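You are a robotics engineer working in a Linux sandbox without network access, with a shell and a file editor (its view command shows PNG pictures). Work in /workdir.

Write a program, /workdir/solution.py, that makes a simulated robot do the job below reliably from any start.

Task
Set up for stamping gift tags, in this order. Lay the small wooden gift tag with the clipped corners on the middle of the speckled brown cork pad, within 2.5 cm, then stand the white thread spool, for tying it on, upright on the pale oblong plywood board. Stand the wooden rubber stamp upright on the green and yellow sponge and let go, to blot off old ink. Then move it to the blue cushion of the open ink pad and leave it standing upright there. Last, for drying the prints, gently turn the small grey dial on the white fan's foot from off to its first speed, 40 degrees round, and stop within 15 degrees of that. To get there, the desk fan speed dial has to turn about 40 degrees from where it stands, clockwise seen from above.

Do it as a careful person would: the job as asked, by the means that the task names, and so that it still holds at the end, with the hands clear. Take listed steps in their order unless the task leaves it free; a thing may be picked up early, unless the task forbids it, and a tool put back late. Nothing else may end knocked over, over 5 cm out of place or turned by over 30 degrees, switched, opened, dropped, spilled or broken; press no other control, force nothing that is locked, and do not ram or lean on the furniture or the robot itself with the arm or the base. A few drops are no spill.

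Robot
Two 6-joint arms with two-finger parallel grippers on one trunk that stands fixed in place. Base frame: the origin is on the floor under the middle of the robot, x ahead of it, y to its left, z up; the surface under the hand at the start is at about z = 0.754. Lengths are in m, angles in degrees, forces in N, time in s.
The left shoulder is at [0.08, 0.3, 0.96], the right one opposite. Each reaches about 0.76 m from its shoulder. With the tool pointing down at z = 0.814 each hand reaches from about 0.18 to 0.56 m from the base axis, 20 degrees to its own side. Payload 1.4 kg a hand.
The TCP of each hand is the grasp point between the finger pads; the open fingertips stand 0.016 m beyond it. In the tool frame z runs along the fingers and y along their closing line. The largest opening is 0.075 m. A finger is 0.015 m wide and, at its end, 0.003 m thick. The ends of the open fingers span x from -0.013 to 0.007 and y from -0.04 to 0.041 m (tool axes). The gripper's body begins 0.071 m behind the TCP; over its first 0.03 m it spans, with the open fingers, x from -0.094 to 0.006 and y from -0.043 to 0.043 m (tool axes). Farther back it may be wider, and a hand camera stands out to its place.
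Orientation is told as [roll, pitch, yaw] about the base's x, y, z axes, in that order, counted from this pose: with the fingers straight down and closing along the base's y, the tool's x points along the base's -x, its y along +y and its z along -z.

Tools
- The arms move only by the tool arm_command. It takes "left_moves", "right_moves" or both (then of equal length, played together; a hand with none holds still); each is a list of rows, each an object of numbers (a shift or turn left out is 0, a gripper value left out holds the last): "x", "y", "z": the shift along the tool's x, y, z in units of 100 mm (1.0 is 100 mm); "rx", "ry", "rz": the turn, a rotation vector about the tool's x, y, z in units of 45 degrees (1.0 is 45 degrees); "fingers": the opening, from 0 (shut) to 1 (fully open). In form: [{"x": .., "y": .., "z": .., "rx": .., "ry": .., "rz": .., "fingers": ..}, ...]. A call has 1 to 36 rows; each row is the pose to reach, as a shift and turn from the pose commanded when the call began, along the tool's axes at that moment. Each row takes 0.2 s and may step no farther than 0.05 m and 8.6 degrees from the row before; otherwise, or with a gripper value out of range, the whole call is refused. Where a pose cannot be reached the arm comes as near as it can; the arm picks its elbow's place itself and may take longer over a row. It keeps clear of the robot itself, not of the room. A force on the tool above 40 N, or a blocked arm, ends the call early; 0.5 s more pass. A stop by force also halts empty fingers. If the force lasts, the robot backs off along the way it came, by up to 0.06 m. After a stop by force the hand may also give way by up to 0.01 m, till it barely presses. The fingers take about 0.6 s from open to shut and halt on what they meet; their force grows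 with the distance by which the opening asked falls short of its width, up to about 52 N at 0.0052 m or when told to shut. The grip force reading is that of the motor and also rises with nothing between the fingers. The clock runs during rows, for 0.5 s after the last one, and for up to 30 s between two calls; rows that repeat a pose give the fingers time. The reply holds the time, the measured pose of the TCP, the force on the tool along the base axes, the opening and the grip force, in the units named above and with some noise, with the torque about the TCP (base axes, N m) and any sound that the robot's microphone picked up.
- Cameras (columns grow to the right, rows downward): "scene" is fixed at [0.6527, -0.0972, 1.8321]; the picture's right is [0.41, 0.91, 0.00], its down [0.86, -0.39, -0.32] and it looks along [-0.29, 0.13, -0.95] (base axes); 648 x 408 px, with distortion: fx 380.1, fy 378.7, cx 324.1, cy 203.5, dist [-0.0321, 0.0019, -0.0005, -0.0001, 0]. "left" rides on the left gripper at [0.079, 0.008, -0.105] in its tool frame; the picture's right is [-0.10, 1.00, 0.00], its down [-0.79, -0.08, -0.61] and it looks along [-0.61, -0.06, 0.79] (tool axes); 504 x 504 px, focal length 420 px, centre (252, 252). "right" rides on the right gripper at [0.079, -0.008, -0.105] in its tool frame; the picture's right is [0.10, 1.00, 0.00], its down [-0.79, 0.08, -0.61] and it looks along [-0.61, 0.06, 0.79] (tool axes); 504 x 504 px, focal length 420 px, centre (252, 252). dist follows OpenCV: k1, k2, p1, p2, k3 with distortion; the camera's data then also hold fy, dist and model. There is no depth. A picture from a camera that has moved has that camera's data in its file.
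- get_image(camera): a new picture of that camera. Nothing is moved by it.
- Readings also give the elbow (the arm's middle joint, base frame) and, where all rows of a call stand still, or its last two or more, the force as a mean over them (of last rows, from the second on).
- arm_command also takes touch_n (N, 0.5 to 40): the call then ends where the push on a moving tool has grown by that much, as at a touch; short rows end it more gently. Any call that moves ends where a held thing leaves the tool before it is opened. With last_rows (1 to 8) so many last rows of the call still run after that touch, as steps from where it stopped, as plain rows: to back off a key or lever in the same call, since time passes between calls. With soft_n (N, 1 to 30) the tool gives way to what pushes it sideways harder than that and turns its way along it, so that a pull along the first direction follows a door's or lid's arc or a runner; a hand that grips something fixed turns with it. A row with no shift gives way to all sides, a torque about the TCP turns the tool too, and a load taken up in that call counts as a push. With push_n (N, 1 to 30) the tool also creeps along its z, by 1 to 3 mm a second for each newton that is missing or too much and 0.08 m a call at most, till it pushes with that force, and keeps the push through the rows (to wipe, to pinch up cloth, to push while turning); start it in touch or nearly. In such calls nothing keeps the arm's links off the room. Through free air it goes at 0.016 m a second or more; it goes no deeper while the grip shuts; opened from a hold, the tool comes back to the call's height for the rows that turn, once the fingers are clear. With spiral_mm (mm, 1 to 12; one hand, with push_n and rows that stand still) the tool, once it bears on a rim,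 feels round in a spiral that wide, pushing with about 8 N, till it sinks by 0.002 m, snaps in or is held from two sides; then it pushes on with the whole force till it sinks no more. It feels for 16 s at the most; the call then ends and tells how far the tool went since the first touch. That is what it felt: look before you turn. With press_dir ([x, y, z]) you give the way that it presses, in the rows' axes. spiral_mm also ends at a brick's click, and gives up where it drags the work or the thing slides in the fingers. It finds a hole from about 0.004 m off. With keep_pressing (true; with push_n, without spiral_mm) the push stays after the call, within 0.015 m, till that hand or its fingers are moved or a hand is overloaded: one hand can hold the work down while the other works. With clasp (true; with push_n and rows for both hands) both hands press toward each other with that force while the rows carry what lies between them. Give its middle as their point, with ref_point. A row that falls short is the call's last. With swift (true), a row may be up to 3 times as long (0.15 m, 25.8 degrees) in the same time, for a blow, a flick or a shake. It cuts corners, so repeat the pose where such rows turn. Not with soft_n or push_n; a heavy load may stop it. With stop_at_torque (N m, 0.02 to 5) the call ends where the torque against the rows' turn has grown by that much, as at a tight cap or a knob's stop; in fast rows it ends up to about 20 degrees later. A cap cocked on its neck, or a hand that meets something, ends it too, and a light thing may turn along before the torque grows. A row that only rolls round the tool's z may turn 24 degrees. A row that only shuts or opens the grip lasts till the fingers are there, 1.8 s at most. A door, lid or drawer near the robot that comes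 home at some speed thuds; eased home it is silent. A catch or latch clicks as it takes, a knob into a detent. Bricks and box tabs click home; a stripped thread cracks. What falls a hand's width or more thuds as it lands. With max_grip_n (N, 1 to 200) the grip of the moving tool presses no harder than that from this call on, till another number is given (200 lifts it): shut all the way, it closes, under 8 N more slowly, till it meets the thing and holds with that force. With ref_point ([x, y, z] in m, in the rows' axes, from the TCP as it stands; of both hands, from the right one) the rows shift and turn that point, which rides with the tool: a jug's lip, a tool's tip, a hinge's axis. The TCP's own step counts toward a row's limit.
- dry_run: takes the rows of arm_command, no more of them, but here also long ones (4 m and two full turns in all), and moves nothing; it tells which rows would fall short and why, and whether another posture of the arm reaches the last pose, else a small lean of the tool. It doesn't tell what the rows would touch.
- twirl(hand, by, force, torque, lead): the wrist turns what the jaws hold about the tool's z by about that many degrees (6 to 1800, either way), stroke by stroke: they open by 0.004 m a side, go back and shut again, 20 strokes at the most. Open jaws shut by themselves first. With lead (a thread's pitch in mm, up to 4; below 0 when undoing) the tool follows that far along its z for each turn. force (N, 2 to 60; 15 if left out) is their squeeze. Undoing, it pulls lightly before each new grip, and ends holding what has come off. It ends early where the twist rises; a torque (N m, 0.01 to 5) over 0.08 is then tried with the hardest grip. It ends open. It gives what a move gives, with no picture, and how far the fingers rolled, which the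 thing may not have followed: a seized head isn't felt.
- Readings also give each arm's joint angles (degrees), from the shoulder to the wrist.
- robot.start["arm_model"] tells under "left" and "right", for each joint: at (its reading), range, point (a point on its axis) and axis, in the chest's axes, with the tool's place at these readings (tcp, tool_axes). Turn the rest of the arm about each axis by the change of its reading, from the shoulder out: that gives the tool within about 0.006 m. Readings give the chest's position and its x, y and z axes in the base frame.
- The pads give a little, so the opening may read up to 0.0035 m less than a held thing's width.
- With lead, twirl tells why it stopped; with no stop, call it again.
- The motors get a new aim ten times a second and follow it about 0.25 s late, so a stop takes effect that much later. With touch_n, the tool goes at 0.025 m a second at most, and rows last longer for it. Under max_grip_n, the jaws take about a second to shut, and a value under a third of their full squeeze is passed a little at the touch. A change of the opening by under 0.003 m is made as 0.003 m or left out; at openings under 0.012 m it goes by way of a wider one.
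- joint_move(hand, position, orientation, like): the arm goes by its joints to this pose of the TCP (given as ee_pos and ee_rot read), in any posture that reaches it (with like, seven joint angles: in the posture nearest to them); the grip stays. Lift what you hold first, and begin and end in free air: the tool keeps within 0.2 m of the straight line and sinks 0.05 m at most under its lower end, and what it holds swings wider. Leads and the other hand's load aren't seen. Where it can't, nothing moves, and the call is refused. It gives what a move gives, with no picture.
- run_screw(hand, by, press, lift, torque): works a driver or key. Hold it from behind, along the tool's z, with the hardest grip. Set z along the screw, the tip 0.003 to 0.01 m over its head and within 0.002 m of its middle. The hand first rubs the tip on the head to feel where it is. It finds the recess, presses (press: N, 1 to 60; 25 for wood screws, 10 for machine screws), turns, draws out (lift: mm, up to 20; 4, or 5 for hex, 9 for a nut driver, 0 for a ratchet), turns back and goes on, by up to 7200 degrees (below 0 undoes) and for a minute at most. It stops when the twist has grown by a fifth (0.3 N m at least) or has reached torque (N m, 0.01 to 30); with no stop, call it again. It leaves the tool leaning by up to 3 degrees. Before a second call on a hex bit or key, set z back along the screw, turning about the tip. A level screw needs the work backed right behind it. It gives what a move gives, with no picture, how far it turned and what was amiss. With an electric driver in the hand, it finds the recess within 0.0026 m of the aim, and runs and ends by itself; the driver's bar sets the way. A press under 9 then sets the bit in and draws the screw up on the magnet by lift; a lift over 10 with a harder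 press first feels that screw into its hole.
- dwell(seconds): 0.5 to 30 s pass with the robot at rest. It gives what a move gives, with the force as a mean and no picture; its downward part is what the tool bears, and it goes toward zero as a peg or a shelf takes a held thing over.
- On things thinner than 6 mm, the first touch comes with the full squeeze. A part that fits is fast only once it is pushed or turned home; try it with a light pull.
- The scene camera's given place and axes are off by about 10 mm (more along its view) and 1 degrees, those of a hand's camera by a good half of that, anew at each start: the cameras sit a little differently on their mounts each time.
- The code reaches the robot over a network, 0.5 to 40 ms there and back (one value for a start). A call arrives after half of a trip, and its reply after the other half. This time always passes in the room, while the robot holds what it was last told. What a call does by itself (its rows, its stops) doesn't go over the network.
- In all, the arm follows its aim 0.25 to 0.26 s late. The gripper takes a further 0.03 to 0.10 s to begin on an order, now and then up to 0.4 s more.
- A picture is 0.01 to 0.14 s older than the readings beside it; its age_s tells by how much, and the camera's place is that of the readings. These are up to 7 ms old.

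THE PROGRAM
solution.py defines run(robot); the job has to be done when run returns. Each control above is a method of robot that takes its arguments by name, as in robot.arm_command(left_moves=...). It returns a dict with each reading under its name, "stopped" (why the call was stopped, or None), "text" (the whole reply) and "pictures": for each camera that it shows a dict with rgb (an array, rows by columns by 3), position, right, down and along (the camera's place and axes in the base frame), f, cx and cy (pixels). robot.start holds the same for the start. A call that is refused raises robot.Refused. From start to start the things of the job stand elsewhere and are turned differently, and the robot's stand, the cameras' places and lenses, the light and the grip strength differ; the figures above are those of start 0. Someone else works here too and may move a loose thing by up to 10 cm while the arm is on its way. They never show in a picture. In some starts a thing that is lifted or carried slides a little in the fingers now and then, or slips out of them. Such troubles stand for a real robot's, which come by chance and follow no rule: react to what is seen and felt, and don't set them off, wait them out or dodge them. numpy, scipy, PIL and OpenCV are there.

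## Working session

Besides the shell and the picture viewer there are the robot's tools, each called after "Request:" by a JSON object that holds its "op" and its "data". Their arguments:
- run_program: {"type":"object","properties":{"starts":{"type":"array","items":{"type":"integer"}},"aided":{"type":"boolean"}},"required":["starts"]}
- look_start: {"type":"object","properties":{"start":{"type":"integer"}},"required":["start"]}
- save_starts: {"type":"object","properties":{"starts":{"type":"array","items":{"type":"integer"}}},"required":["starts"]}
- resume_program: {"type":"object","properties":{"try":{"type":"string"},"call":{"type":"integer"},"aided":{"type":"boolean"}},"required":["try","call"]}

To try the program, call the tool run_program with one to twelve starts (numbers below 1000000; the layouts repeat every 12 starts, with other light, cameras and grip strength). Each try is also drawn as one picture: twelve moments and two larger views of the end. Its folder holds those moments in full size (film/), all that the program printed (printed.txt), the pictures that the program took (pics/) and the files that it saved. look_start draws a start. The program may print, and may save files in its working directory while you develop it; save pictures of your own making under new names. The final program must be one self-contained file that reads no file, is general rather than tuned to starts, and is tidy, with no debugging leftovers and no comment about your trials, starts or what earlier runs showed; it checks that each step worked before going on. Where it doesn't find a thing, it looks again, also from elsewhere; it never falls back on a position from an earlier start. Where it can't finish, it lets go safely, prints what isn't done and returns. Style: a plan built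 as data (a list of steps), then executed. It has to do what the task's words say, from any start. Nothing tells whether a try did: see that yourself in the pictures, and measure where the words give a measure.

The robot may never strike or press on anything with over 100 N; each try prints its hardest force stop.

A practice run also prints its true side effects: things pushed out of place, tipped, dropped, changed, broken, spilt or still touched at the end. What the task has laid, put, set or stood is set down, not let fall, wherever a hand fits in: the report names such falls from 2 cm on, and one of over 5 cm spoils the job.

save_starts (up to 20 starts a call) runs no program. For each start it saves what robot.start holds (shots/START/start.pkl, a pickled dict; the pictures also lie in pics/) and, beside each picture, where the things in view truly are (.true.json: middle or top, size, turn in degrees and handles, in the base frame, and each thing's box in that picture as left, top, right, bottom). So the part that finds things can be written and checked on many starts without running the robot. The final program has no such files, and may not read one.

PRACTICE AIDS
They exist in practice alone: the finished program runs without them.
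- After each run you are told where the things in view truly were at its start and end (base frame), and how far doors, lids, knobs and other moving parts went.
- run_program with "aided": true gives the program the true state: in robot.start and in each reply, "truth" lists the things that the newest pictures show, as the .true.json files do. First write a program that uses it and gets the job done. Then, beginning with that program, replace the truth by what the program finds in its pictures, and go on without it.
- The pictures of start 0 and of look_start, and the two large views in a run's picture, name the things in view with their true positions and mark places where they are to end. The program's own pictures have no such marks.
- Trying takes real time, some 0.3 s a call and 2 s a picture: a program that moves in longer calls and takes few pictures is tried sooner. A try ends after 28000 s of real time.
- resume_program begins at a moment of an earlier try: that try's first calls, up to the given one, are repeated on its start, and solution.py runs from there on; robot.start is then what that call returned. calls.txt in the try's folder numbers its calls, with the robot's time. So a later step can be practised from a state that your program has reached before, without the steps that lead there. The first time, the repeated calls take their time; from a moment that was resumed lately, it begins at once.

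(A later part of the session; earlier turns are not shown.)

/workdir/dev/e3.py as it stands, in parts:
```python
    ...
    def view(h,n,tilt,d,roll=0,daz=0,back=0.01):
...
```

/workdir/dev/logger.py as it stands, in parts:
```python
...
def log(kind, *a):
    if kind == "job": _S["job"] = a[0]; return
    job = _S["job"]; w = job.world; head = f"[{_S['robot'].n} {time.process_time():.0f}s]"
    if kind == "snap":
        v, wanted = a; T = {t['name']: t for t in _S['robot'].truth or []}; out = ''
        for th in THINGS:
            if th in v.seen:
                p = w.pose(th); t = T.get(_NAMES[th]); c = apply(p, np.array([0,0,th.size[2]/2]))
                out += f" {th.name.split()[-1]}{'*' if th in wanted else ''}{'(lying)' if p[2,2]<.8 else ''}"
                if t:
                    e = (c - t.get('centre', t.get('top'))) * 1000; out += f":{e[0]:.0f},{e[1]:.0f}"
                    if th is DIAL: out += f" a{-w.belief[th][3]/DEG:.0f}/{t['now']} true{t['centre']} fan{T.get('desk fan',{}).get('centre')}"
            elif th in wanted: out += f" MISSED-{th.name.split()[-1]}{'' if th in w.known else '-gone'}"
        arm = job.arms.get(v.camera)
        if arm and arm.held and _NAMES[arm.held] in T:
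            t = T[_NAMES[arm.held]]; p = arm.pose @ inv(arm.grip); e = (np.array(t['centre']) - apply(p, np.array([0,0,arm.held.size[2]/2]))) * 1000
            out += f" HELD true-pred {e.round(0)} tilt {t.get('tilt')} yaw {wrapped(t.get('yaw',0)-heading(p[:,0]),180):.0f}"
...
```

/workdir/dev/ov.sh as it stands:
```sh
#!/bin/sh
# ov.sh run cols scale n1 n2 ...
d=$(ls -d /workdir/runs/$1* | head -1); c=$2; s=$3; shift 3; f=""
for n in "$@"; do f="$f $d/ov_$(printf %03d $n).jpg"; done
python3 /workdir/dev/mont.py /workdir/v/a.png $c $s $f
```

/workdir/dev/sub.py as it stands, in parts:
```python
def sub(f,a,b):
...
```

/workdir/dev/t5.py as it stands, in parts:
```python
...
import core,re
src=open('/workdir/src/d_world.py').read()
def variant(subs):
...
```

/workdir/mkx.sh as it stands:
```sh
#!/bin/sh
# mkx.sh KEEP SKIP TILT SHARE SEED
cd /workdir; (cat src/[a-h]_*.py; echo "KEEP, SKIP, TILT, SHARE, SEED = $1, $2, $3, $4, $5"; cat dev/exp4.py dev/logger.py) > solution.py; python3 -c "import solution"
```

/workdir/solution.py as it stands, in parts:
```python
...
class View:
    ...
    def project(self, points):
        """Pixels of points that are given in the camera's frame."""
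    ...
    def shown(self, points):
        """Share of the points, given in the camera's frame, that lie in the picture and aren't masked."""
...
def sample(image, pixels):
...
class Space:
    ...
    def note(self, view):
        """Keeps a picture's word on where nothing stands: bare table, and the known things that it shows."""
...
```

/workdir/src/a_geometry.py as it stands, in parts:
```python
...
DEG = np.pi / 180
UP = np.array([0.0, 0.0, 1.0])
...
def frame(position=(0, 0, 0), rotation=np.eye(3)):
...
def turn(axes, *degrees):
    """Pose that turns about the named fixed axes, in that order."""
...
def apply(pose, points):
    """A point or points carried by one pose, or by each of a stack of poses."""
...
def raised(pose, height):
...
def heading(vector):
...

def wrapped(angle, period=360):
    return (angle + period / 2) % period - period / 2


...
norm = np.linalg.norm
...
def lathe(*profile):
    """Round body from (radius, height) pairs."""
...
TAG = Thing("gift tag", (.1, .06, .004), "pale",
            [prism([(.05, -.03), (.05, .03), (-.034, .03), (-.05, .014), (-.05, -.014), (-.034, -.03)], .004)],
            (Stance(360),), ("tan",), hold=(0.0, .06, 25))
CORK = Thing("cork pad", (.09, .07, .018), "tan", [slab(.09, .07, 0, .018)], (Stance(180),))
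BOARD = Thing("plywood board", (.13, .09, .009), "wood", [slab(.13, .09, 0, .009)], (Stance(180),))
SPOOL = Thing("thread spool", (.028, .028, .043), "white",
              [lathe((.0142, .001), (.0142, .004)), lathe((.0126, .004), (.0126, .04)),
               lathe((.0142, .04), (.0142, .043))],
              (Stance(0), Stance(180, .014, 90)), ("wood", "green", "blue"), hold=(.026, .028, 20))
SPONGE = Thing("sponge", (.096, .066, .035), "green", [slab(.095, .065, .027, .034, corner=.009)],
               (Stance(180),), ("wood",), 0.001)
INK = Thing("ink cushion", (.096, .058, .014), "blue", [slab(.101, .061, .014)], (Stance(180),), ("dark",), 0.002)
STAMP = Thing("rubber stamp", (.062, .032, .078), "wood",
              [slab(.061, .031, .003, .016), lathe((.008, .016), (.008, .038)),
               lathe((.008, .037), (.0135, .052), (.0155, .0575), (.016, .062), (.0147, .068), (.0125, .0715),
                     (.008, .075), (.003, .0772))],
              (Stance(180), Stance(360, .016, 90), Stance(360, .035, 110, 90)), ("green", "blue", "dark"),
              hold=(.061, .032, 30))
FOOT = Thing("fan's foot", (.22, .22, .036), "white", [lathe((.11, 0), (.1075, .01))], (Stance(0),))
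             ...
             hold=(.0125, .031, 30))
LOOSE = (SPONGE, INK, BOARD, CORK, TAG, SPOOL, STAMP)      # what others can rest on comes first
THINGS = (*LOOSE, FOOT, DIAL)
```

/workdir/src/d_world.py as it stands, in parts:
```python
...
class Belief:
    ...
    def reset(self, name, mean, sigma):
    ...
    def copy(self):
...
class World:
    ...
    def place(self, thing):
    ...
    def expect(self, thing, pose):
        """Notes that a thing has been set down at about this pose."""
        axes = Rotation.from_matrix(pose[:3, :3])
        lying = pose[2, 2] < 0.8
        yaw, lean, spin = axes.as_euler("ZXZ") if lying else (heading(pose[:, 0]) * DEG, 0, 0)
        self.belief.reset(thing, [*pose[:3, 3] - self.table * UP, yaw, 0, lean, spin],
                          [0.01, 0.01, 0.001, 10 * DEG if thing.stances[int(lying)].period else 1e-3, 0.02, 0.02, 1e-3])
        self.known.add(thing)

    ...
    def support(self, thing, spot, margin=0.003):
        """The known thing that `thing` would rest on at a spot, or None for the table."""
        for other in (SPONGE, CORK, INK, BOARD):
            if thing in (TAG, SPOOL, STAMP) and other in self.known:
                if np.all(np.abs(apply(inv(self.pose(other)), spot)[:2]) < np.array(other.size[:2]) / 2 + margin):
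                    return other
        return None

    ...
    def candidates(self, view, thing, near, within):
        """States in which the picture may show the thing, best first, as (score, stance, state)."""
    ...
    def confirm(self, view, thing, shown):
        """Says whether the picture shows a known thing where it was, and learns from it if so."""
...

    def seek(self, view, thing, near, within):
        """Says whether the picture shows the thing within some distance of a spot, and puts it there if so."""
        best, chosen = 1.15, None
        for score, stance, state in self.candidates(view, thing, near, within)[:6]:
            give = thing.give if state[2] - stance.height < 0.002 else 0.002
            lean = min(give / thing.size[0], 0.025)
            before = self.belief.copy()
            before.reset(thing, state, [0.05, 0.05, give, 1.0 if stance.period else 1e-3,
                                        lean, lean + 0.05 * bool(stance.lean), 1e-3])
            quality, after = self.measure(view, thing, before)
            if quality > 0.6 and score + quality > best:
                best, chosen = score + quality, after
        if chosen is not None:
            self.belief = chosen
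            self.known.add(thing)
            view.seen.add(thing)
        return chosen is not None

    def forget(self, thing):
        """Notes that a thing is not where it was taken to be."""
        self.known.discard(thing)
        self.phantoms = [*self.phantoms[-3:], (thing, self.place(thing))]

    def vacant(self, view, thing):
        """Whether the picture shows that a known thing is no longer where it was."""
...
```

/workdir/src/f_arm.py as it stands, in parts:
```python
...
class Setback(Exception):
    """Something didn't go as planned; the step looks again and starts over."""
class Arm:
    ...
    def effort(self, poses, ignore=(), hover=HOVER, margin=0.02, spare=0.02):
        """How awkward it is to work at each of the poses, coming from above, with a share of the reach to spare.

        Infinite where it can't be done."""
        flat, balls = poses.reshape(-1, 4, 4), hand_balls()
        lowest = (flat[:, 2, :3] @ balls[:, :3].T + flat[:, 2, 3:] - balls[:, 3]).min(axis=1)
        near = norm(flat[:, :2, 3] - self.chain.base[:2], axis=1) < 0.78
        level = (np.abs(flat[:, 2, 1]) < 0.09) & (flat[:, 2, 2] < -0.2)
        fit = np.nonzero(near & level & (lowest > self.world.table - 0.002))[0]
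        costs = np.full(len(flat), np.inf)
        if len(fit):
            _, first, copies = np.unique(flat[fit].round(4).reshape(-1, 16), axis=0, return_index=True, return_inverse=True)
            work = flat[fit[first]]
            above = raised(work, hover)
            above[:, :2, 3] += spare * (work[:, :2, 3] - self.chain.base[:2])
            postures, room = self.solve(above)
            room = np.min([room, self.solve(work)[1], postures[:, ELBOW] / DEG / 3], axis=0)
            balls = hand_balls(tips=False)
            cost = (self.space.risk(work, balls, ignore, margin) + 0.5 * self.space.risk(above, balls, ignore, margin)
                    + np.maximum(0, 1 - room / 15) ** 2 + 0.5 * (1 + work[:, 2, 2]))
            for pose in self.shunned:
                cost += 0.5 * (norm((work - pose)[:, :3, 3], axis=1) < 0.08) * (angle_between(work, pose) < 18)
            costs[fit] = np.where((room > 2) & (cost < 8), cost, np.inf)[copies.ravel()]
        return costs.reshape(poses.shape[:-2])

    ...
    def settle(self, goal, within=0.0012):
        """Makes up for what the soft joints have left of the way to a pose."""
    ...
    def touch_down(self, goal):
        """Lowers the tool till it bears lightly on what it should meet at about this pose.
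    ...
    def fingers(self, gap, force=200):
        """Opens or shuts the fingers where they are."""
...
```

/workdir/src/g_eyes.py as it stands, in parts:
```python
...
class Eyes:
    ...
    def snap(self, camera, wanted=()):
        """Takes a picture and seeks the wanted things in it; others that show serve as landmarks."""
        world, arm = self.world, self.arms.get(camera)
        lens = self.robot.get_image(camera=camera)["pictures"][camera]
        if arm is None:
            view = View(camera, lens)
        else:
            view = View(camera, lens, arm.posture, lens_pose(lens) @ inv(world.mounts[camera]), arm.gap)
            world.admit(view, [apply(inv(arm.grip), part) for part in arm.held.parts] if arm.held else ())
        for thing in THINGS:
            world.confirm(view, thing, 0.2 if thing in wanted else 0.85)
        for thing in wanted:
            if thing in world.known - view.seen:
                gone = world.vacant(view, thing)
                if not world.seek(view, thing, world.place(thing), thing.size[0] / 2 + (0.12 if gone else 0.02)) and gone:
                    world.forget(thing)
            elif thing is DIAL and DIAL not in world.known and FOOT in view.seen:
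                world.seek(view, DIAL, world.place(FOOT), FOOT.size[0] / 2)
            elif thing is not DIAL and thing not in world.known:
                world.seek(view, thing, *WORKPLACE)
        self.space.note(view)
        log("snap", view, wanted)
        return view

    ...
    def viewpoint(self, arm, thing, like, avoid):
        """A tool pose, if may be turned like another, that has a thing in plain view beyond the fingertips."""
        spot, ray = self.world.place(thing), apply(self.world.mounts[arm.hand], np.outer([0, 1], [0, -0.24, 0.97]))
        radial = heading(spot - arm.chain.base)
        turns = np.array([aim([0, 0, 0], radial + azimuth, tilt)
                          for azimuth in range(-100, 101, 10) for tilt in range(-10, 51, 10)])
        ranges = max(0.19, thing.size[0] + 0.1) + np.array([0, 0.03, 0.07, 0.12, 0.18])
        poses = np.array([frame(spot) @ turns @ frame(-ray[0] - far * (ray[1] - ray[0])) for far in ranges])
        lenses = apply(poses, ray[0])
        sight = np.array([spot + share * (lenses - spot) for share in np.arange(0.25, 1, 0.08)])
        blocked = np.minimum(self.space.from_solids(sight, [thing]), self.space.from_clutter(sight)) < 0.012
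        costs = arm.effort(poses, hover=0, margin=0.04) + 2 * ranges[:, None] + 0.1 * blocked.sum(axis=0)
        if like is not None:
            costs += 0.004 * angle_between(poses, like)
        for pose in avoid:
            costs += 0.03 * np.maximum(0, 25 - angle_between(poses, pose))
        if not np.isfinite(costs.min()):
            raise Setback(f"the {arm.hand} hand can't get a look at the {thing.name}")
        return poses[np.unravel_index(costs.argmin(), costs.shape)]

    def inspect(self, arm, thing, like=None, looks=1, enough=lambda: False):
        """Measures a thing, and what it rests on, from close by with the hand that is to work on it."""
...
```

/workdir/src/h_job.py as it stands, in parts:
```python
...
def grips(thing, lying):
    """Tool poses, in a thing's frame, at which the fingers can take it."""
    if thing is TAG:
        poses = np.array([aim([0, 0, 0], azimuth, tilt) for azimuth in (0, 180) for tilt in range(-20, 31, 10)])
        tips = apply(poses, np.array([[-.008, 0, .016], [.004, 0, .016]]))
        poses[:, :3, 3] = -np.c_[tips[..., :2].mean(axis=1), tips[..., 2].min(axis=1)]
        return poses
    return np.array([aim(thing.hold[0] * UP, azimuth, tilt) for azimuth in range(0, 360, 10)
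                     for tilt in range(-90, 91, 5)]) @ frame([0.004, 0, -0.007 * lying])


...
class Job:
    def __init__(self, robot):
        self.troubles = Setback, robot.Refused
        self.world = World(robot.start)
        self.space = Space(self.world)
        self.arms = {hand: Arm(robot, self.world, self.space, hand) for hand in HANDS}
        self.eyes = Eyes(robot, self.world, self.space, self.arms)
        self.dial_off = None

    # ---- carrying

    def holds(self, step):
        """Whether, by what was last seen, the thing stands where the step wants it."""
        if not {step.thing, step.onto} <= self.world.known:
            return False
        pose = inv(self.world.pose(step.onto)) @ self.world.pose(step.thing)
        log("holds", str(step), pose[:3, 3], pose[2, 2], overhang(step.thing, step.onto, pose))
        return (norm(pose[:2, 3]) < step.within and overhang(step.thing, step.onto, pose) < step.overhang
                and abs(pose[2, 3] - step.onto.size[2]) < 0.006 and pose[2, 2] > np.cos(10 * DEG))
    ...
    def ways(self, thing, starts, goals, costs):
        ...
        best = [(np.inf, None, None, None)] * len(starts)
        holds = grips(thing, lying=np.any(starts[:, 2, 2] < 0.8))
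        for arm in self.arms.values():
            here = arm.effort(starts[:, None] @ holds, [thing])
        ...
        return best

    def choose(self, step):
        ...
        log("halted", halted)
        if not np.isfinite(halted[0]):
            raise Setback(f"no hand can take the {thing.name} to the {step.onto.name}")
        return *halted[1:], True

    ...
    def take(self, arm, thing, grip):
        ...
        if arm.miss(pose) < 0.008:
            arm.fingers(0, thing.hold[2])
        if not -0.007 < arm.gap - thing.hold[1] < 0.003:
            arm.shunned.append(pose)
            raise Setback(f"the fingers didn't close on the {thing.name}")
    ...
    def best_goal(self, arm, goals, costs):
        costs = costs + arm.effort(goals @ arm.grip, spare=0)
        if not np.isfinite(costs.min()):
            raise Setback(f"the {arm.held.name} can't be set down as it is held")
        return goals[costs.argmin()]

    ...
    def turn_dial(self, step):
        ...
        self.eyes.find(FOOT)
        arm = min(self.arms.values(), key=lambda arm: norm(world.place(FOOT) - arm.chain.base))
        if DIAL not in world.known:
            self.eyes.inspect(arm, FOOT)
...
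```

```bash
cd /workdir; cat runs/024_start25/trace.txt | cut -c1-220 | tail -50; cat runs/024_start26/trace.txt | cut -c1-220 | tail -70
```

```text
[3 6s] scene   sponge*:-23,-14 cushion*:-24,-19 board*:-23,-22 pad*:-20,-19 tag*:-22,-18 spool*:-18,-16 stamp*:-23,-16
[5 6s] right (0.257,-0.166,0.955 az34 t-4)  sponge:-15,1 MISSED-foot-gone
[7 7s] right (0.268,-0.069,0.948 az49 t12)  board:-24,-6 pad:-23,-4 MISSED-foot-gone
[9 7s] right (0.343,-0.074,0.949 az39 t38)  cushion:-25,-4 board:-26,-5 pad:-24,-3 MISSED-foot-gone
[11 7s] right (0.418,-0.249,0.951 az8 t38)  foot*:-18,-1
[14 8s] left (0.308,0.232,0.953 az-16 t2)  cushion:-18,-3
[16 8s] left (0.260,0.045,0.948 az-52 t14) 
[18 9s] left (0.378,0.229,0.952 az-12 t15)  cushion:-10,-2 board:-10,-4
[20 9s] left (0.421,0.269,0.952 az-5 t38)  cushion:-6,-3 board:-5,-5
[20 10s] choose 1.28 left put (0.635,0.295,0.794 az121 t-25)
[24 11s] left (0.572,0.264,0.868 az30 t20)  board*:2,-3
[27 11s] left (0.223,0.173,0.845 az19 t-10)  spool*:-3,3
[27 11s] holds put the thread spool on the plywood board [-0.0488  0.4456  0.0002] 0.9999664279109347 0.4169718661859083
[27 12s] choose 1.22 left put (0.643,0.297,0.795 az121 t-30)
[30 13s] left (0.208,0.167,0.818 az30 t-29)  spool*:-1,2
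[31 13s] take (0.213,0.166,0.785 az30 t-30) err [ 0.6  0.9 -0.3] 0.3deg f [-1.4 -0.8  2.2] gap 0.075
[34 13s] left (0.213,0.166,0.817 az31 t-30)  MISSED-board HELD true-pred [-0. -2.  3.] tilt 1 yaw -73
[34 13s] glance 0.96 0.68
DROP thread spool [0.445 0.177 0.824]
Setback: the thread spool left the fingers.
[44 15s] scene   sponge*:-7,-2 cushion*:3,-5 board*:5,-6 pad*:2,-1 tag*:-1,-3 spool*(lying):0,-1 stamp*:-8,-7 foot
[44 15s] choose 2.37 left put (0.635,0.300,0.792 az-19 t60)
[47 16s] left (0.580,0.312,0.846 az-10 t30)  board*:7,-7
[49 16s] left (0.436,0.143,0.838 az-102 t1)  spool*(lying):1,-2
[49 16s] holds put the thread spool on the plywood board [-0.0904  0.2219  0.0144] 0.011976182775721624 0.18995492009030113
[49 17s] choose 2.37 left put (0.637,0.299,0.793 az-20 t55)
[51 17s] left (0.437,0.138,0.812 az-102 t-33)  spool*(lying):4,-2
[54 17s] take (0.440,0.141,0.780 az-102 t-34) err [ 0.5 -0.   1.8] 0.2deg f [-1.8 -0.4  1.6] gap 0.075
[57 17s] left (0.439,0.145,0.803 az-102 t-35)  MISSED-board HELD true-pred [-3.  8.  6.] tilt 90 yaw -1
[57 18s] glance 1.0 0.76
[60 18s] left (0.618,0.279,0.823 az-20 t54)  board*:10,-8 HELD true-pred [-12.  10.  -3.] tilt 2 yaw 44
[63 18s] left (0.639,0.296,0.825 az-21 t54)  board*:10,-8 HELD true-pred [-12.   9.  -3.] tilt 2 yaw 44
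[66 18s] touch [12.1  7.4] [-1.5 -0.5  2.1] [-1.   0.4]
[67 18s] touch [7.4 7. ] [-5.1 -0.8  3.2] [ 1.3 -0.1]
[68 18s] touch [7.  7.2] [-2.8 -0.9  1.7] [3.1 0.6]
[69 18s] touch [7.2 7.1] [-1.1 -0.7  3. ] [3.2 0.6]
[70 18s] touch [7.1 6.9] [-1.3 -0.3  4.8] [3.3 0.3]
[70 18s] put (0.639,0.298,0.790 az-20 t54) err [3.3 0.3 6.9] 1.1deg f [-1.3 -0.3  4.8] gap 0.0269
[76 19s] left (0.616,0.302,0.848 az-10 t30)  board*:10,-9 spool*:11,-10
[76 19s] holds put the thread spool on the plywood board [ 0.0016 -0.0034  0.0087] 0.9999465248555107 -0.022453341224558693
Done: put the thread spool on the plywood board.
[78 20s] scene   sponge*:-5,-4 cushion*:6,-9 board*:10,-9 pad*:6,-4 tag*:1,-6 spool*:10,-10 stamp*:-7,-9 foot
[78 20s] holds put the thread spool on the plywood board [ 0.0018 -0.0032  0.009 ] 0.9999760543870476 -0.022678845296527615
[62 22s] choose 2.16 left put (0.574,0.313,0.793 az14 t60)
[65 23s] left (0.309,0.207,0.816 az-95 t-29)  spool*(lying):-4,3
[67 23s] take (0.309,0.206,0.780 az-94 t-29) err [-0.2  0.8  0.7] 0.5deg f [-0.2  0.5  3.7] gap 0.0749
[70 23s] left (0.307,0.210,0.807 az-95 t-29)  MISSED-board HELD true-pred [ 5. -3.  2.] tilt 90 yaw -6
[70 23s] glance 1.0 0.76
[71] STOPPED stopped in row 13 (left hand): the held thing left the tool; the commanded pose is now the measured one
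Setback: the thread spool left the fingers.
[75 25s] scene   sponge*:-7,-0 cushion*:-3,-1 board*:-3,3 pad*:-4,3 tag*:-5,-0 spool*(lying):-3,3 stamp*:-3,-3 foot
[75 25s] choose inf
[75 30s] halted 2.88 left put (0.330,0.265,0.780 az90 t-20)
[78 30s] left (0.420,0.266,0.839 az34 t-0)  MISSED-spool
[81 31s] left (0.419,0.268,0.840 az65 t0)  MISSED-spool
[84 32s] left (0.433,0.266,0.841 az4 t-9)  MISSED-spool
[87 33s] left (0.397,0.259,0.837 az15 t20)  MISSED-spool
Setback: the thread spool doesn't show from close by.
[89 34s] scene   sponge*:-7,-0 cushion*:-3,-1 board*:-3,3 pad*:-3,3 tag*:-5,0 spool*:-6,1 stamp*:-3,-3 foot
[89 35s] choose 0.05 left put (0.577,0.315,0.792 az4 t15)
[92 35s] left (0.546,0.316,0.864 az2 t9)  board*:-3,3
[95 36s] left (0.416,0.254,0.847 az94 t10)  MISSED-spool
[97 37s] left (0.412,0.255,0.850 az64 t10)  MISSED-spool
[100 37s] left (0.419,0.275,0.848 az74 t-10)  MISSED-spool
[104 38s] left (0.411,0.231,0.840 az84 t30)  MISSED-spool
Setback: the thread spool doesn't show from close by.
[106 39s] scene   sponge*:-7,-0 cushion*:-3,-2 board*:-3,3 pad*:-3,3 tag*:-5,-0 MISSED-spool-gone stamp*:-3,-3 foot
[108 40s] left (0.357,0.091,0.952 az-35 t38)  cushion:-2,-1 MISSED-spool-gone stamp:-2,-4 foot
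[110 40s] left (0.200,0.096,0.955 az-55 t1)  sponge:-6,-0 MISSED-spool-gone
[112 41s] left (0.295,0.393,0.949 az22 t0)  MISSED-spool-gone
[114 42s] left (0.361,0.422,0.948 az22 t14)  MISSED-spool-gone
[116 42s] left (0.390,0.453,0.948 az25 t38)  MISSED-spool-gone
[119 43s] right (0.188,-0.083,0.949 az59 t-0)  sponge:-7,-0 MISSED-spool-gone
[121 44s] right (0.307,-0.281,0.950 az6 t-0)  MISSED-spool-gone
[123 45s] right (0.387,-0.245,0.952 az9 t15)  MISSED-spool-gone stamp:-4,-4 foot:-4,-5
[125 45s] right (0.268,-0.153,0.949 az35 t0)  MISSED-spool-gone
[127 47s] right (0.276,-0.059,0.951 az48 t15)  sponge:-6,0 board:-2,2 pad:-4,2 tag:-5,0 MISSED-spool-gone
[129 48s] right (0.342,-0.075,0.949 az39 t38)  cushion:-4,-2 board:-2,1 pad:-4,2 MISSED-spool-gone
[131 49s] right (0.418,-0.249,0.949 az8 t38)  MISSED-spool-gone foot:-4,-6
[134 50s] left (0.299,0.239,0.951 az-15 t-0)  pad:-4,2 MISSED-spool-gone
[136 51s] left (0.263,0.039,0.948 az-52 t15)  MISSED-spool-gone stamp:-4,-4
[138 52s] left (0.383,0.230,0.947 az-13 t15)  cushion:-3,-1 board:-2,0 MISSED-spool-gone
[140 53s] left (0.418,0.270,0.952 az-5 t37)  cushion:-3,-1 MISSED-spool-gone
Setback: the thread spool is nowhere to be seen.
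[142 54s] scene   sponge*:-7,0 cushion*:-3,-2 board*:-3,1 pad*:-4,2 tag*:-5,-0 MISSED-spool-gone stamp*:-4,-4 foot
[144 55s] left (0.359,0.096,0.951 az-35 t37)  cushion:-3,-1 MISSED-spool-gone stamp:-4,-4 foot
[146 56s] left (0.204,0.096,0.950 az-55 t1)  sponge:-6,0 MISSED-spool-gone
[148 57s] left (0.291,0.391,0.953 az22 t0)  MISSED-spool-gone
[150 57s] left (0.364,0.422,0.951 az22 t15)  MISSED-spool-gone
[152 58s] left (0.389,0.454,0.946 az25 t37)  MISSED-spool-gone
[155 59s] right (0.191,-0.080,0.951 az59 t1)  sponge:-6,0 pad:-4,2 MISSED-spool-gone
[157 60s] right (0.309,-0.281,0.951 az6 t0)  MISSED-spool-gone
[159 61s] right (0.385,-0.247,0.952 az10 t15)  MISSED-spool-gone stamp:-4,-4 foot:-3,-6
[161 62s] right (0.267,-0.153,0.948 az35 t0)  MISSED-spool-gone
[163 63s] right (0.277,-0.058,0.953 az48 t15)  sponge:-6,1 board:-3,1 pad:-4,2 MISSED-spool-gone
[165 65s] right (0.344,-0.075,0.949 az38 t38)  cushion:-3,-1 board:-3,1 pad:-4,2 MISSED-spool-gone
[167 66s] right (0.418,-0.249,0.946 az9 t38)  MISSED-spool-gone foot:-3,-5
[170 67s] left (0.304,0.242,0.948 az-15 t-0)  pad:-4,2 MISSED-spool-gone
[172 67s] left (0.259,0.039,0.952 az-52 t15)  MISSED-spool-gone stamp:-4,-4
[174 69s] left (0.384,0.228,0.951 az-12 t15)  cushion:-3,-1 board:-3,1 MISSED-spool-gone
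[176 70s] left (0.419,0.270,0.944 az-5 t37)  cushion:-3,-1 MISSED-spool-gone
Setback: the thread spool is nowhere to be seen.
[178 71s] scene   sponge*:-6,1 cushion*:-3,-2 board*:-3,1 pad*:-4,2 tag*:-5,-0 spool*(lying):85,280 stamp*:-4,-4 foot
[178 72s] choose inf
[178 75s] halted inf
Setback: no hand can take the thread spool to the plywood board.
[178 75s] choose inf
[178 79s] halted inf
Setback: no hand can take the thread spool to the plywood board.
[178 79s] choose inf
[178 82s] halted inf
Setback: no hand can take the thread spool to the plywood board.
Not done: put the thread spool on the plywood board.
```

```bash
cd /workdir; python3 - <<'E'
import cv2, numpy as np
fs=[('024_start27',26),('024_start27',29),('024_start27',50),('024_start27',53),('024_start27',75),('024_start25',49),('024_start25',51),('024_start25',76)]
out=[]
for r,n in fs:
    im=cv2.imread(f'runs/{r}/raw_{n:03d}.png')
    out.append(cv2.resize(im,(400,400)))
cv2.imwrite('v/a.png',np.vstack([np.hstack(out[:4]),np.hstack(out[4:])]))
E
```

```text
(no output)
```

View /workdir/v/a.png

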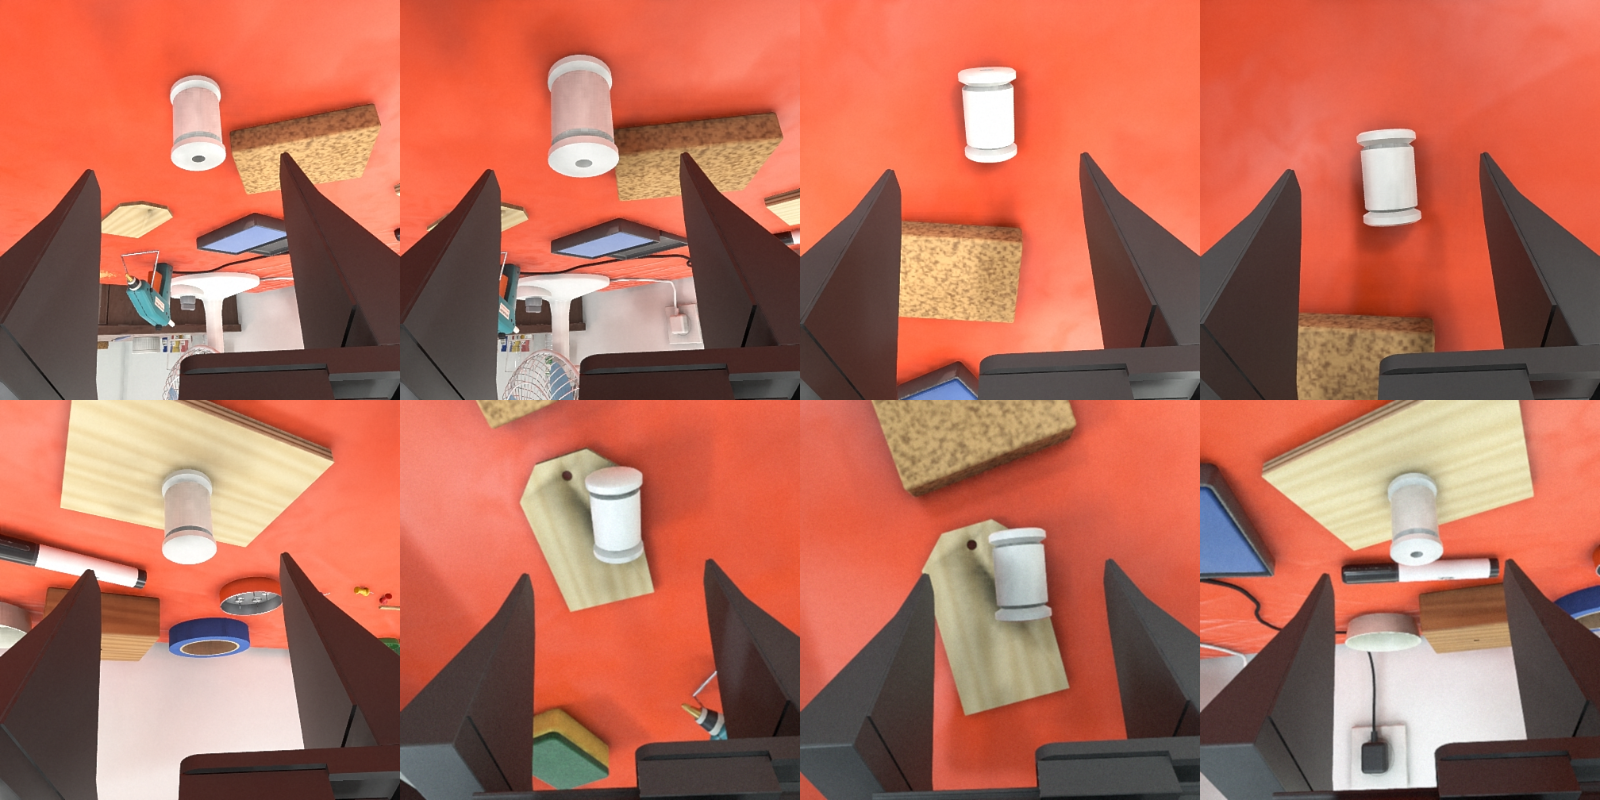

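```bash
cd /workdir; cat runs/024_start26/trace.txt | cut -c1-220 | sed -n 10,42p; sed -n 50,75p runs/024_start26/calls.txt | cut -c1-250; sh dev/ov.sh 024_start26 4 0.8 49 52 62 65 70 78 95 100
```

```text
[20 10s] choose 0.02 left put (0.581,0.316,0.795 az-106 t-10)
[23 11s] left (0.561,0.357,0.853 az-59 t20)  board*:-1,-2
[25 11s] left (0.274,0.190,0.847 az39 t-11)  spool*:-3,2
[25 11s] holds put the thread spool on the plywood board [ 0.2715  0.2152 -0.0001] 0.9999889769976784 0.22384094361441853
[25 12s] choose 0.04 left put (0.579,0.310,0.792 az4 t15)
[27 12s] left (0.263,0.185,0.820 az-109 t13)  spool*:-4,2
[28 13s] take (0.261,0.184,0.784 az-110 t15) err [ 0.7  1.1 -1.4] 0.4deg f [-1.1 -1.2  1.2] gap 0.0749
[31 13s] left (0.257,0.188,0.813 az-110 t15)  MISSED-board HELD true-pred [ 3. -1.  1.] tilt 2 yaw 34
[31 13s] glance 0.84 0.64
DROP thread spool [0.314 0.188 0.826]
Setback: the thread spool left the fingers.
[40 15s] scene   sponge*:-5,-0 cushion*:-2,-3 board*:-2,0 pad*:-3,1 tag*:-4,-1 spool*(lying):-4,2 stamp*:-3,-4 foot
[40 15s] choose 3.35 left put (0.574,0.312,0.794 az4 t60)
[45 15s] left (0.517,0.298,0.844 az11 t30)  board*:-1,1
[48 16s] left (0.313,0.194,0.839 az-90 t-10)  spool*(lying):-4,2
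[48 16s] holds put the thread spool on the plywood board [0.2355 0.1535 0.0137] -0.0002649097536635004 0.18420776746766868
[48 16s] choose inf
[48 21s] halted 0.86 left put (0.320,0.268,0.779 az-110 t0)
[52 21s] left (0.309,0.201,0.816 az86 t-1)  spool*(lying):-5,3
[53 21s] take (0.310,0.203,0.779 az85 t-2) err [-1.4 -0.7 -1. ] 0.4deg f [-0.9 -0.5  2.3] gap 0.0749
Setback: the fingers didn't close on the thread spool.
[56 21s] choose 2.14 left put (0.574,0.312,0.793 az14 t60)
[60 22s] left (0.521,0.291,0.844 az22 t30)  board*:-2,2
[62 22s] left (0.313,0.197,0.841 az-89 t-10)  spool*(lying):-3,2
[62 22s] holds put the thread spool on the plywood board [0.2364 0.1555 0.0134] 0.030975805715049674 0.18519156188706337
[62 22s] choose 2.16 left put (0.574,0.313,0.793 az14 t60)
[65 23s] left (0.309,0.207,0.816 az-95 t-29)  spool*(lying):-4,3
[67 23s] take (0.309,0.206,0.780 az-94 t-29) err [-0.2  0.8  0.7] 0.5deg f [-0.2  0.5  3.7] gap 0.0749
[70 23s] left (0.307,0.210,0.807 az-95 t-29)  MISSED-board HELD true-pred [ 5. -3.  2.] tilt 90 yaw -6
[70 23s] glance 1.0 0.76
[71] STOPPED stopped in row 13 (left hand): the held thing left the tool; the commanded pose is now the measured one
Setback: the thread spool left the fingers.
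[75 25s] scene   sponge*:-7,-0 cushion*:-3,-1 board*:-3,3 pad*:-4,3 tag*:-5,-0 spool*(lying):-3,3 stamp*:-3,-3 foot
50 119.0 s arm_command
51 120.1 s arm_command
52 120.1 s get_image
53 121.8 s arm_command
54 127.1 s arm_command
55 128.7 s arm_command
56 130.0 s arm_command
57 134.6 s arm_command
58 135.8 s arm_command
59 136.9 s arm_command
60 136.9 s get_image
61 142.8 s arm_command
62 142.8 s get_image
63 145.0 s arm_command
64 146.2 s arm_command
65 146.2 s get_image
66 147.9 s arm_command
67 149.0 s arm_command
68 153.3 s arm_command
69 154.9 s arm_command
70 154.9 s get_image
71 158.8 s arm_command
72 160.3 s arm_command
73 161.7 s arm_command
74 166.5 s arm_command
75 166.5 s get_image[ WARN:0@0.007] global loadsave.cpp:275 findDecoder imread_('/workdir/runs/024_start26/ov_049.jpg'): can't open/read file: check file path/integrity
Traceback (most recent call last):
  File "/workdir/dev/mont.py", line 12, in <module>
    mont(sys.argv[4:],sys.argv[1],int(sys.argv[2]),float(sys.argv[3]))
    ~~~~^^^^^^^^^^^^^^^^^^^^^^^^^^^^^^^^^^^^^^^^^^^^^^^^^^^^^^^^^^^^^^
  File "/workdir/dev/mont.py", line 4, in mont
    h=max(i.shape[0] for i in ims); w=max(i.shape[1] for i in ims)
  File "/workdir/dev/mont.py", line 4, in <genexpr>
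    h=max(i.shape[0] for i in ims); w=max(i.shape[1] for i in ims)
          ^^^^^^^
AttributeError: 'NoneType' object has no attribute 'shape'
```

```bash
cd /workdir; cat dev/sub.py; sh dev/ov.sh 024_start26 4 0.8 48 52 62 65 70 78 95 100; grep -h "put (" runs/023*/trace.txt | grep err | awk '{print $NF}' | tr '\n' ' '
```

```text
def sub(f,a,b):
    f='/workdir/'+f; s=open(f).read(); assert s.count(a)==1,(f,a,s.count(a)); open(f,'w').write(s.replace(a,b))
0.0589 0.0243 0.0294 0.0294 0.0589 0.0248 0.0294 0.0295 0.059 0.0252 0.0296 0.0295 0.0591 0.0244 0.03 0.0294 0.0245 0.0294 0.0297 0.0592 0.0251 0.0295 0.0299 0.059 0.0244 0.0294 0.0296 0.0591 0.0246 0.0294 0.0294 
```

View /workdir/v/a.png

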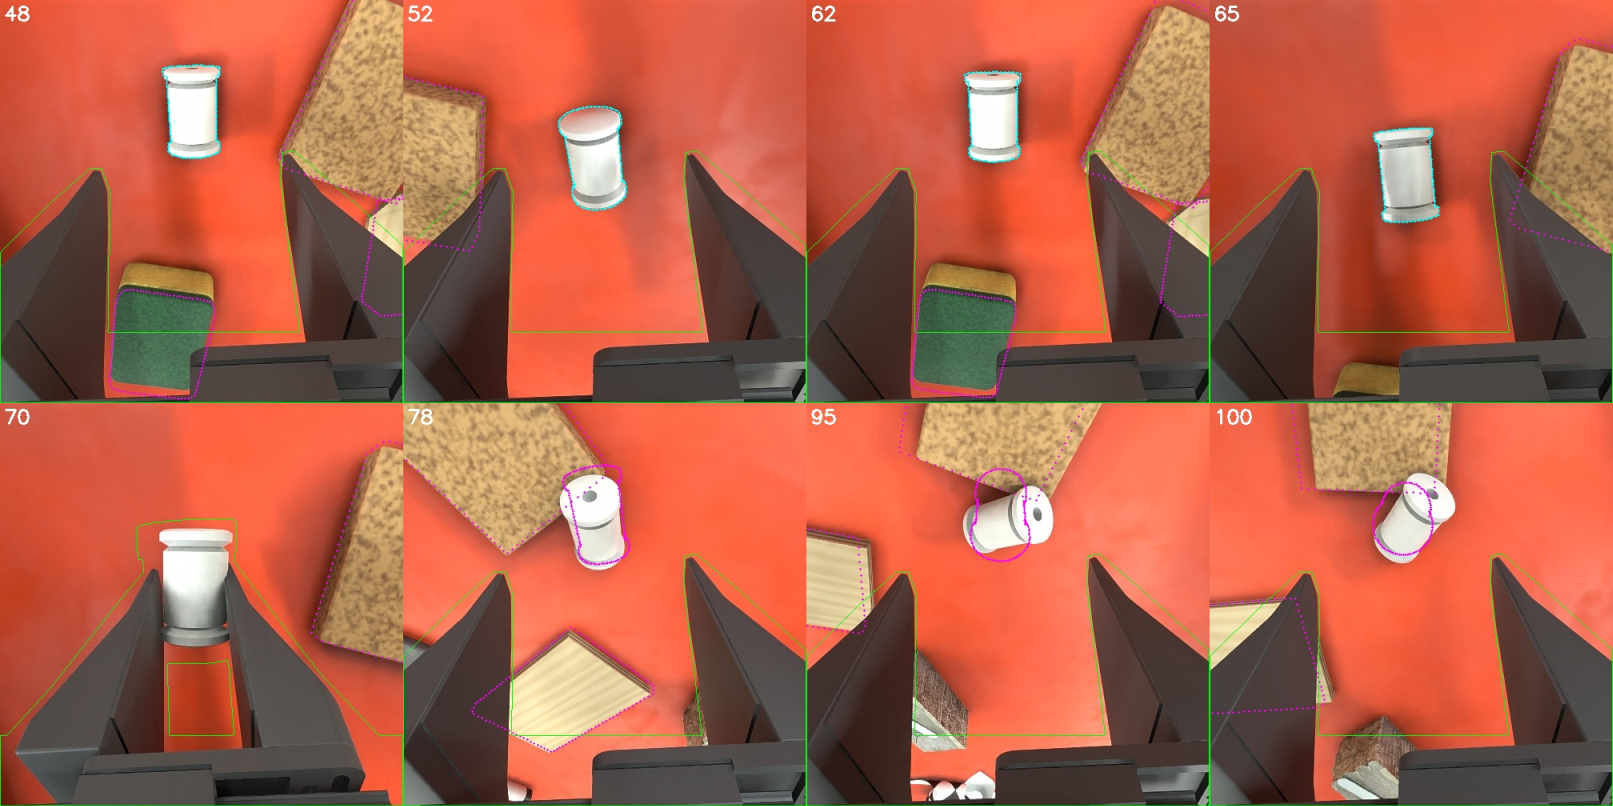

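```bash
cd /workdir/dev; cp -r ../src ../dev/src_bak_024; python3 - <<'E'
from sub import sub
sub('src/d_world.py','''    def seek(self, view, thing, near, within):
        """Says whether the picture shows the thing within some distance of a spot, and puts it there if so."""
        best, chosen = 1.15, None
        for score, stance, state in self.candidates(view, thing, near, within)[:6]:
            give = thing.give if state[2] - stance.height < 0.002 else 0.002
            lean = min(give / thing.size[0], 0.025)
            before = self.belief.copy()
            before.reset(thing, state, [0.05, 0.05, give, 1.0 if stance.period else 1e-3,
''','''    def seek(self, view, thing, near, within, slack=0.0):
        """Says whether the picture shows the thing within some distance of a spot, and puts it there if so.

        With slack (radians) it may lean on something."""
        best, chosen = 1.15, None
        for score, stance, state in self.candidates(view, thing, near, within)[:6]:
            give = thing.give if state[2] - stance.height < 0.002 else 0.002
            lean = min(give / thing.size[0], 0.025) + slack
            before = self.belief.copy()
            before.reset(thing, state, [0.05, 0.05, give + 0.3 * slack * thing.size[0], 1.0 if stance.period else 1e-3,
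''')
sub('src/d_world.py','''    def forget(self, thing):''','''    def tell_ends(self, view):
        """Takes a lying spool to lie the other way round if its hole, which only its top has, says so."""
        pose, placed = self.pose(SPOOL), self.placed(view, SPOOL)
        facing = -placed[:3, 2] @ placed[:3, 3] / norm(placed[:3, 3])
        rings = apply(placed, lathe(*((radius, SPOOL.size[2] * (facing > 0)) for radius in (0.002, 0.004, 0.009))))
        if lies(pose) and abs(facing) > 0.35 and view.shown(rings) == 1:
            shades = sample(view.image[..., 1], view.project(rings).reshape(3, -1, 2))
            log("ends", facing, shades[:2].min() / np.median(shades[2]))
            if (shades[:2].min() < 0.75 * np.median(shades[2])) != (facing > 0):
                self.expect(SPOOL, pose @ frame(SPOOL.size[2] * UP) @ turn("x", 180))
                self.confirm(view, SPOOL, 0)

    def forget(self, thing):''')
sub('src/d_world.py','''        lying = pose[2, 2] < 0.8
        yaw, lean, spin = axes.as_euler("ZXZ") if lying else (heading(pose[:, 0]) * DEG, 0, 0)
        self.belief.reset(thing, [*pose[:3, 3] - self.table * UP, yaw, 0, lean, spin],
                          [0.01, 0.01, 0.001, 10 * DEG if thing.stances[int(lying)].period else 1e-3, 0.02, 0.02, 1e-3])
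''','''        yaw, lean, spin = axes.as_euler("ZXZ") if lies(pose) else (heading(pose[:, 0]) * DEG, 0, 0)
        swivel = 10 * DEG if thing.stances[int(lies(pose))].period else 1e-3
        self.belief.reset(thing, [*pose[:3, 3] - self.table * UP, yaw, 0, lean, spin],
                          [0.01, 0.01, 0.001, swivel, 0.02, 0.02, 1e-3])
''')
sub('src/a_geometry.py','''def wrapped(''','''def lies(pose):
    """Whether a thing at this pose has fallen over."""
    return pose[..., 2, 2] < 0.8


def wrapped(''')
sub('src/h_job.py','lying=np.any(starts[:, 2, 2] < 0.8)','lying=lies(starts).any()')
sub('src/g_eyes.py','''                gone = world.vacant(view, thing)
                if not world.seek(view, thing, world.place(thing), thing.size[0] / 2 + (0.12 if gone else 0.02)) and gone:
                    world.forget(thing)
''','''                gone = world.vacant(view, thing)
                around = world.place(thing), thing.size[0] / 2 + (0.12 if gone else 0.02)
                slacks = (0, 15 * DEG) if arm and thing in CARRIED else (0,)
                if not any(world.seek(view, thing, *around, slack) for slack in slacks) and gone:
                    world.forget(thing)
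''')
sub('src/g_eyes.py','''        self.space.note(view)
''','''        if arm and SPOOL in view.seen:
            world.tell_ends(view)
        self.space.note(view)
''')
sub('src/a_geometry.py','''LOOSE = (SPONGE, INK, BOARD, CORK, TAG, SPOOL, STAMP)      # what others can rest on comes first
''','''SUPPORTS, CARRIED = (SPONGE, INK, BOARD, CORK), (TAG, SPOOL, STAMP)
LOOSE = (*SUPPORTS, *CARRIED)
''')
sub('src/d_world.py','''        for other in (SPONGE, CORK, INK, BOARD):
            if thing in (TAG, SPOOL, STAMP) and other in self.known:''','''        for other in SUPPORTS:
            if thing in CARRIED and other in self.known:''')
sub('src/g_eyes.py','''        if like is not None:
''','''        if thing is SPOOL and lies(self.world.pose(SPOOL)):
            end_on = np.abs((lenses - spot) @ self.world.pose(SPOOL)[:3, 2]) / ranges[:, None]
            costs += 4 * np.maximum(0, 0.6 - end_on)
        if like is not None:
''')
sub('src/g_eyes.py','''        if not np.isfinite(costs.min()):
            raise Setback(f"the {arm.hand} hand can't''','''        if not np.isfinite(costs.min()):
            self.world.forget(thing)
            raise Setback(f"the {arm.hand} hand can't''')
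sub('src/f_arm.py','''        level = (np.abs(flat[:, 2, 1]) < 0.09) & (flat[:, 2, 2] < -0.2)
''','''        askew = np.abs(flat[:, 2, 1])
        level = (askew < 0.09 + askew.min()) & (flat[:, 2, 2] < -0.2)
''')
sub('src/h_job.py','''        if not np.isfinite(halted[0]):
''','''        if not np.isfinite(halted[0]):
            self.eyes.inspect(self.nearest(thing), thing)
''')
sub('src/h_job.py','''        arm = min(self.arms.values(), key=lambda arm: norm(world.place(FOOT) - arm.chain.base))
''','''        arm = self.nearest(FOOT)
''')
sub('src/h_job.py','''    # ---- carrying
''','''    def nearest(self, thing):
        return min(self.arms.values(), key=lambda arm: norm(self.world.place(thing) - arm.chain.base))

    # ---- carrying
''')
sub('src/h_job.py','''        if thing is TAG:
            if self.world.support(TAG, pose[:3, 3]):
                arm.fingers(TAG.hold[1] + 0.008)
            arm.touch_down(pose)
        else:
            arm.settle(pose, 0.002)
''','''        if thing is not TAG:
            arm.settle(pose, 0.002)
        elif self.world.pose(TAG)[2, 2] < np.cos(4 * DEG):
            arm.settle(raised(pose, -0.003), 0.002)
        else:
            if self.world.support(TAG, pose[:3, 3]):
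                arm.fingers(TAG.hold[1] + 0.008)
            arm.touch_down(pose)
''')
sub('src/h_job.py','''            arm.fingers(0, thing.hold[2])
''','''            arm.fingers(0, thing.hold[2])
        log("shut", arm, pose)
''')
sub('dev/logger.py','''{'(lying)' if p[2,2]<.8 else ''}"''','''{'(lean%.0f/%s)' % (np.degrees(np.arccos(min(1,p[2,2]))), t and t.get('tilt')) if p[2,2]<.997 or (t and t.get('tilt',0)>4) else ''}"''')
E
cd ..; sh mkx.sh "[1]" 0 50 "(0.1,0.9)" 0; grep -n "KEEP, SKIP" runs/024_start26/solution.py
```

```text
1426:KEEP, SKIP, TILT, SHARE, SEED = [1], 0, 45, (0.1,0.9), 0
```

```bash
cd /workdir; sh mkx.sh "[1]" 0 45 "(0.1,0.9)" 0
```

```text
(no output)
```

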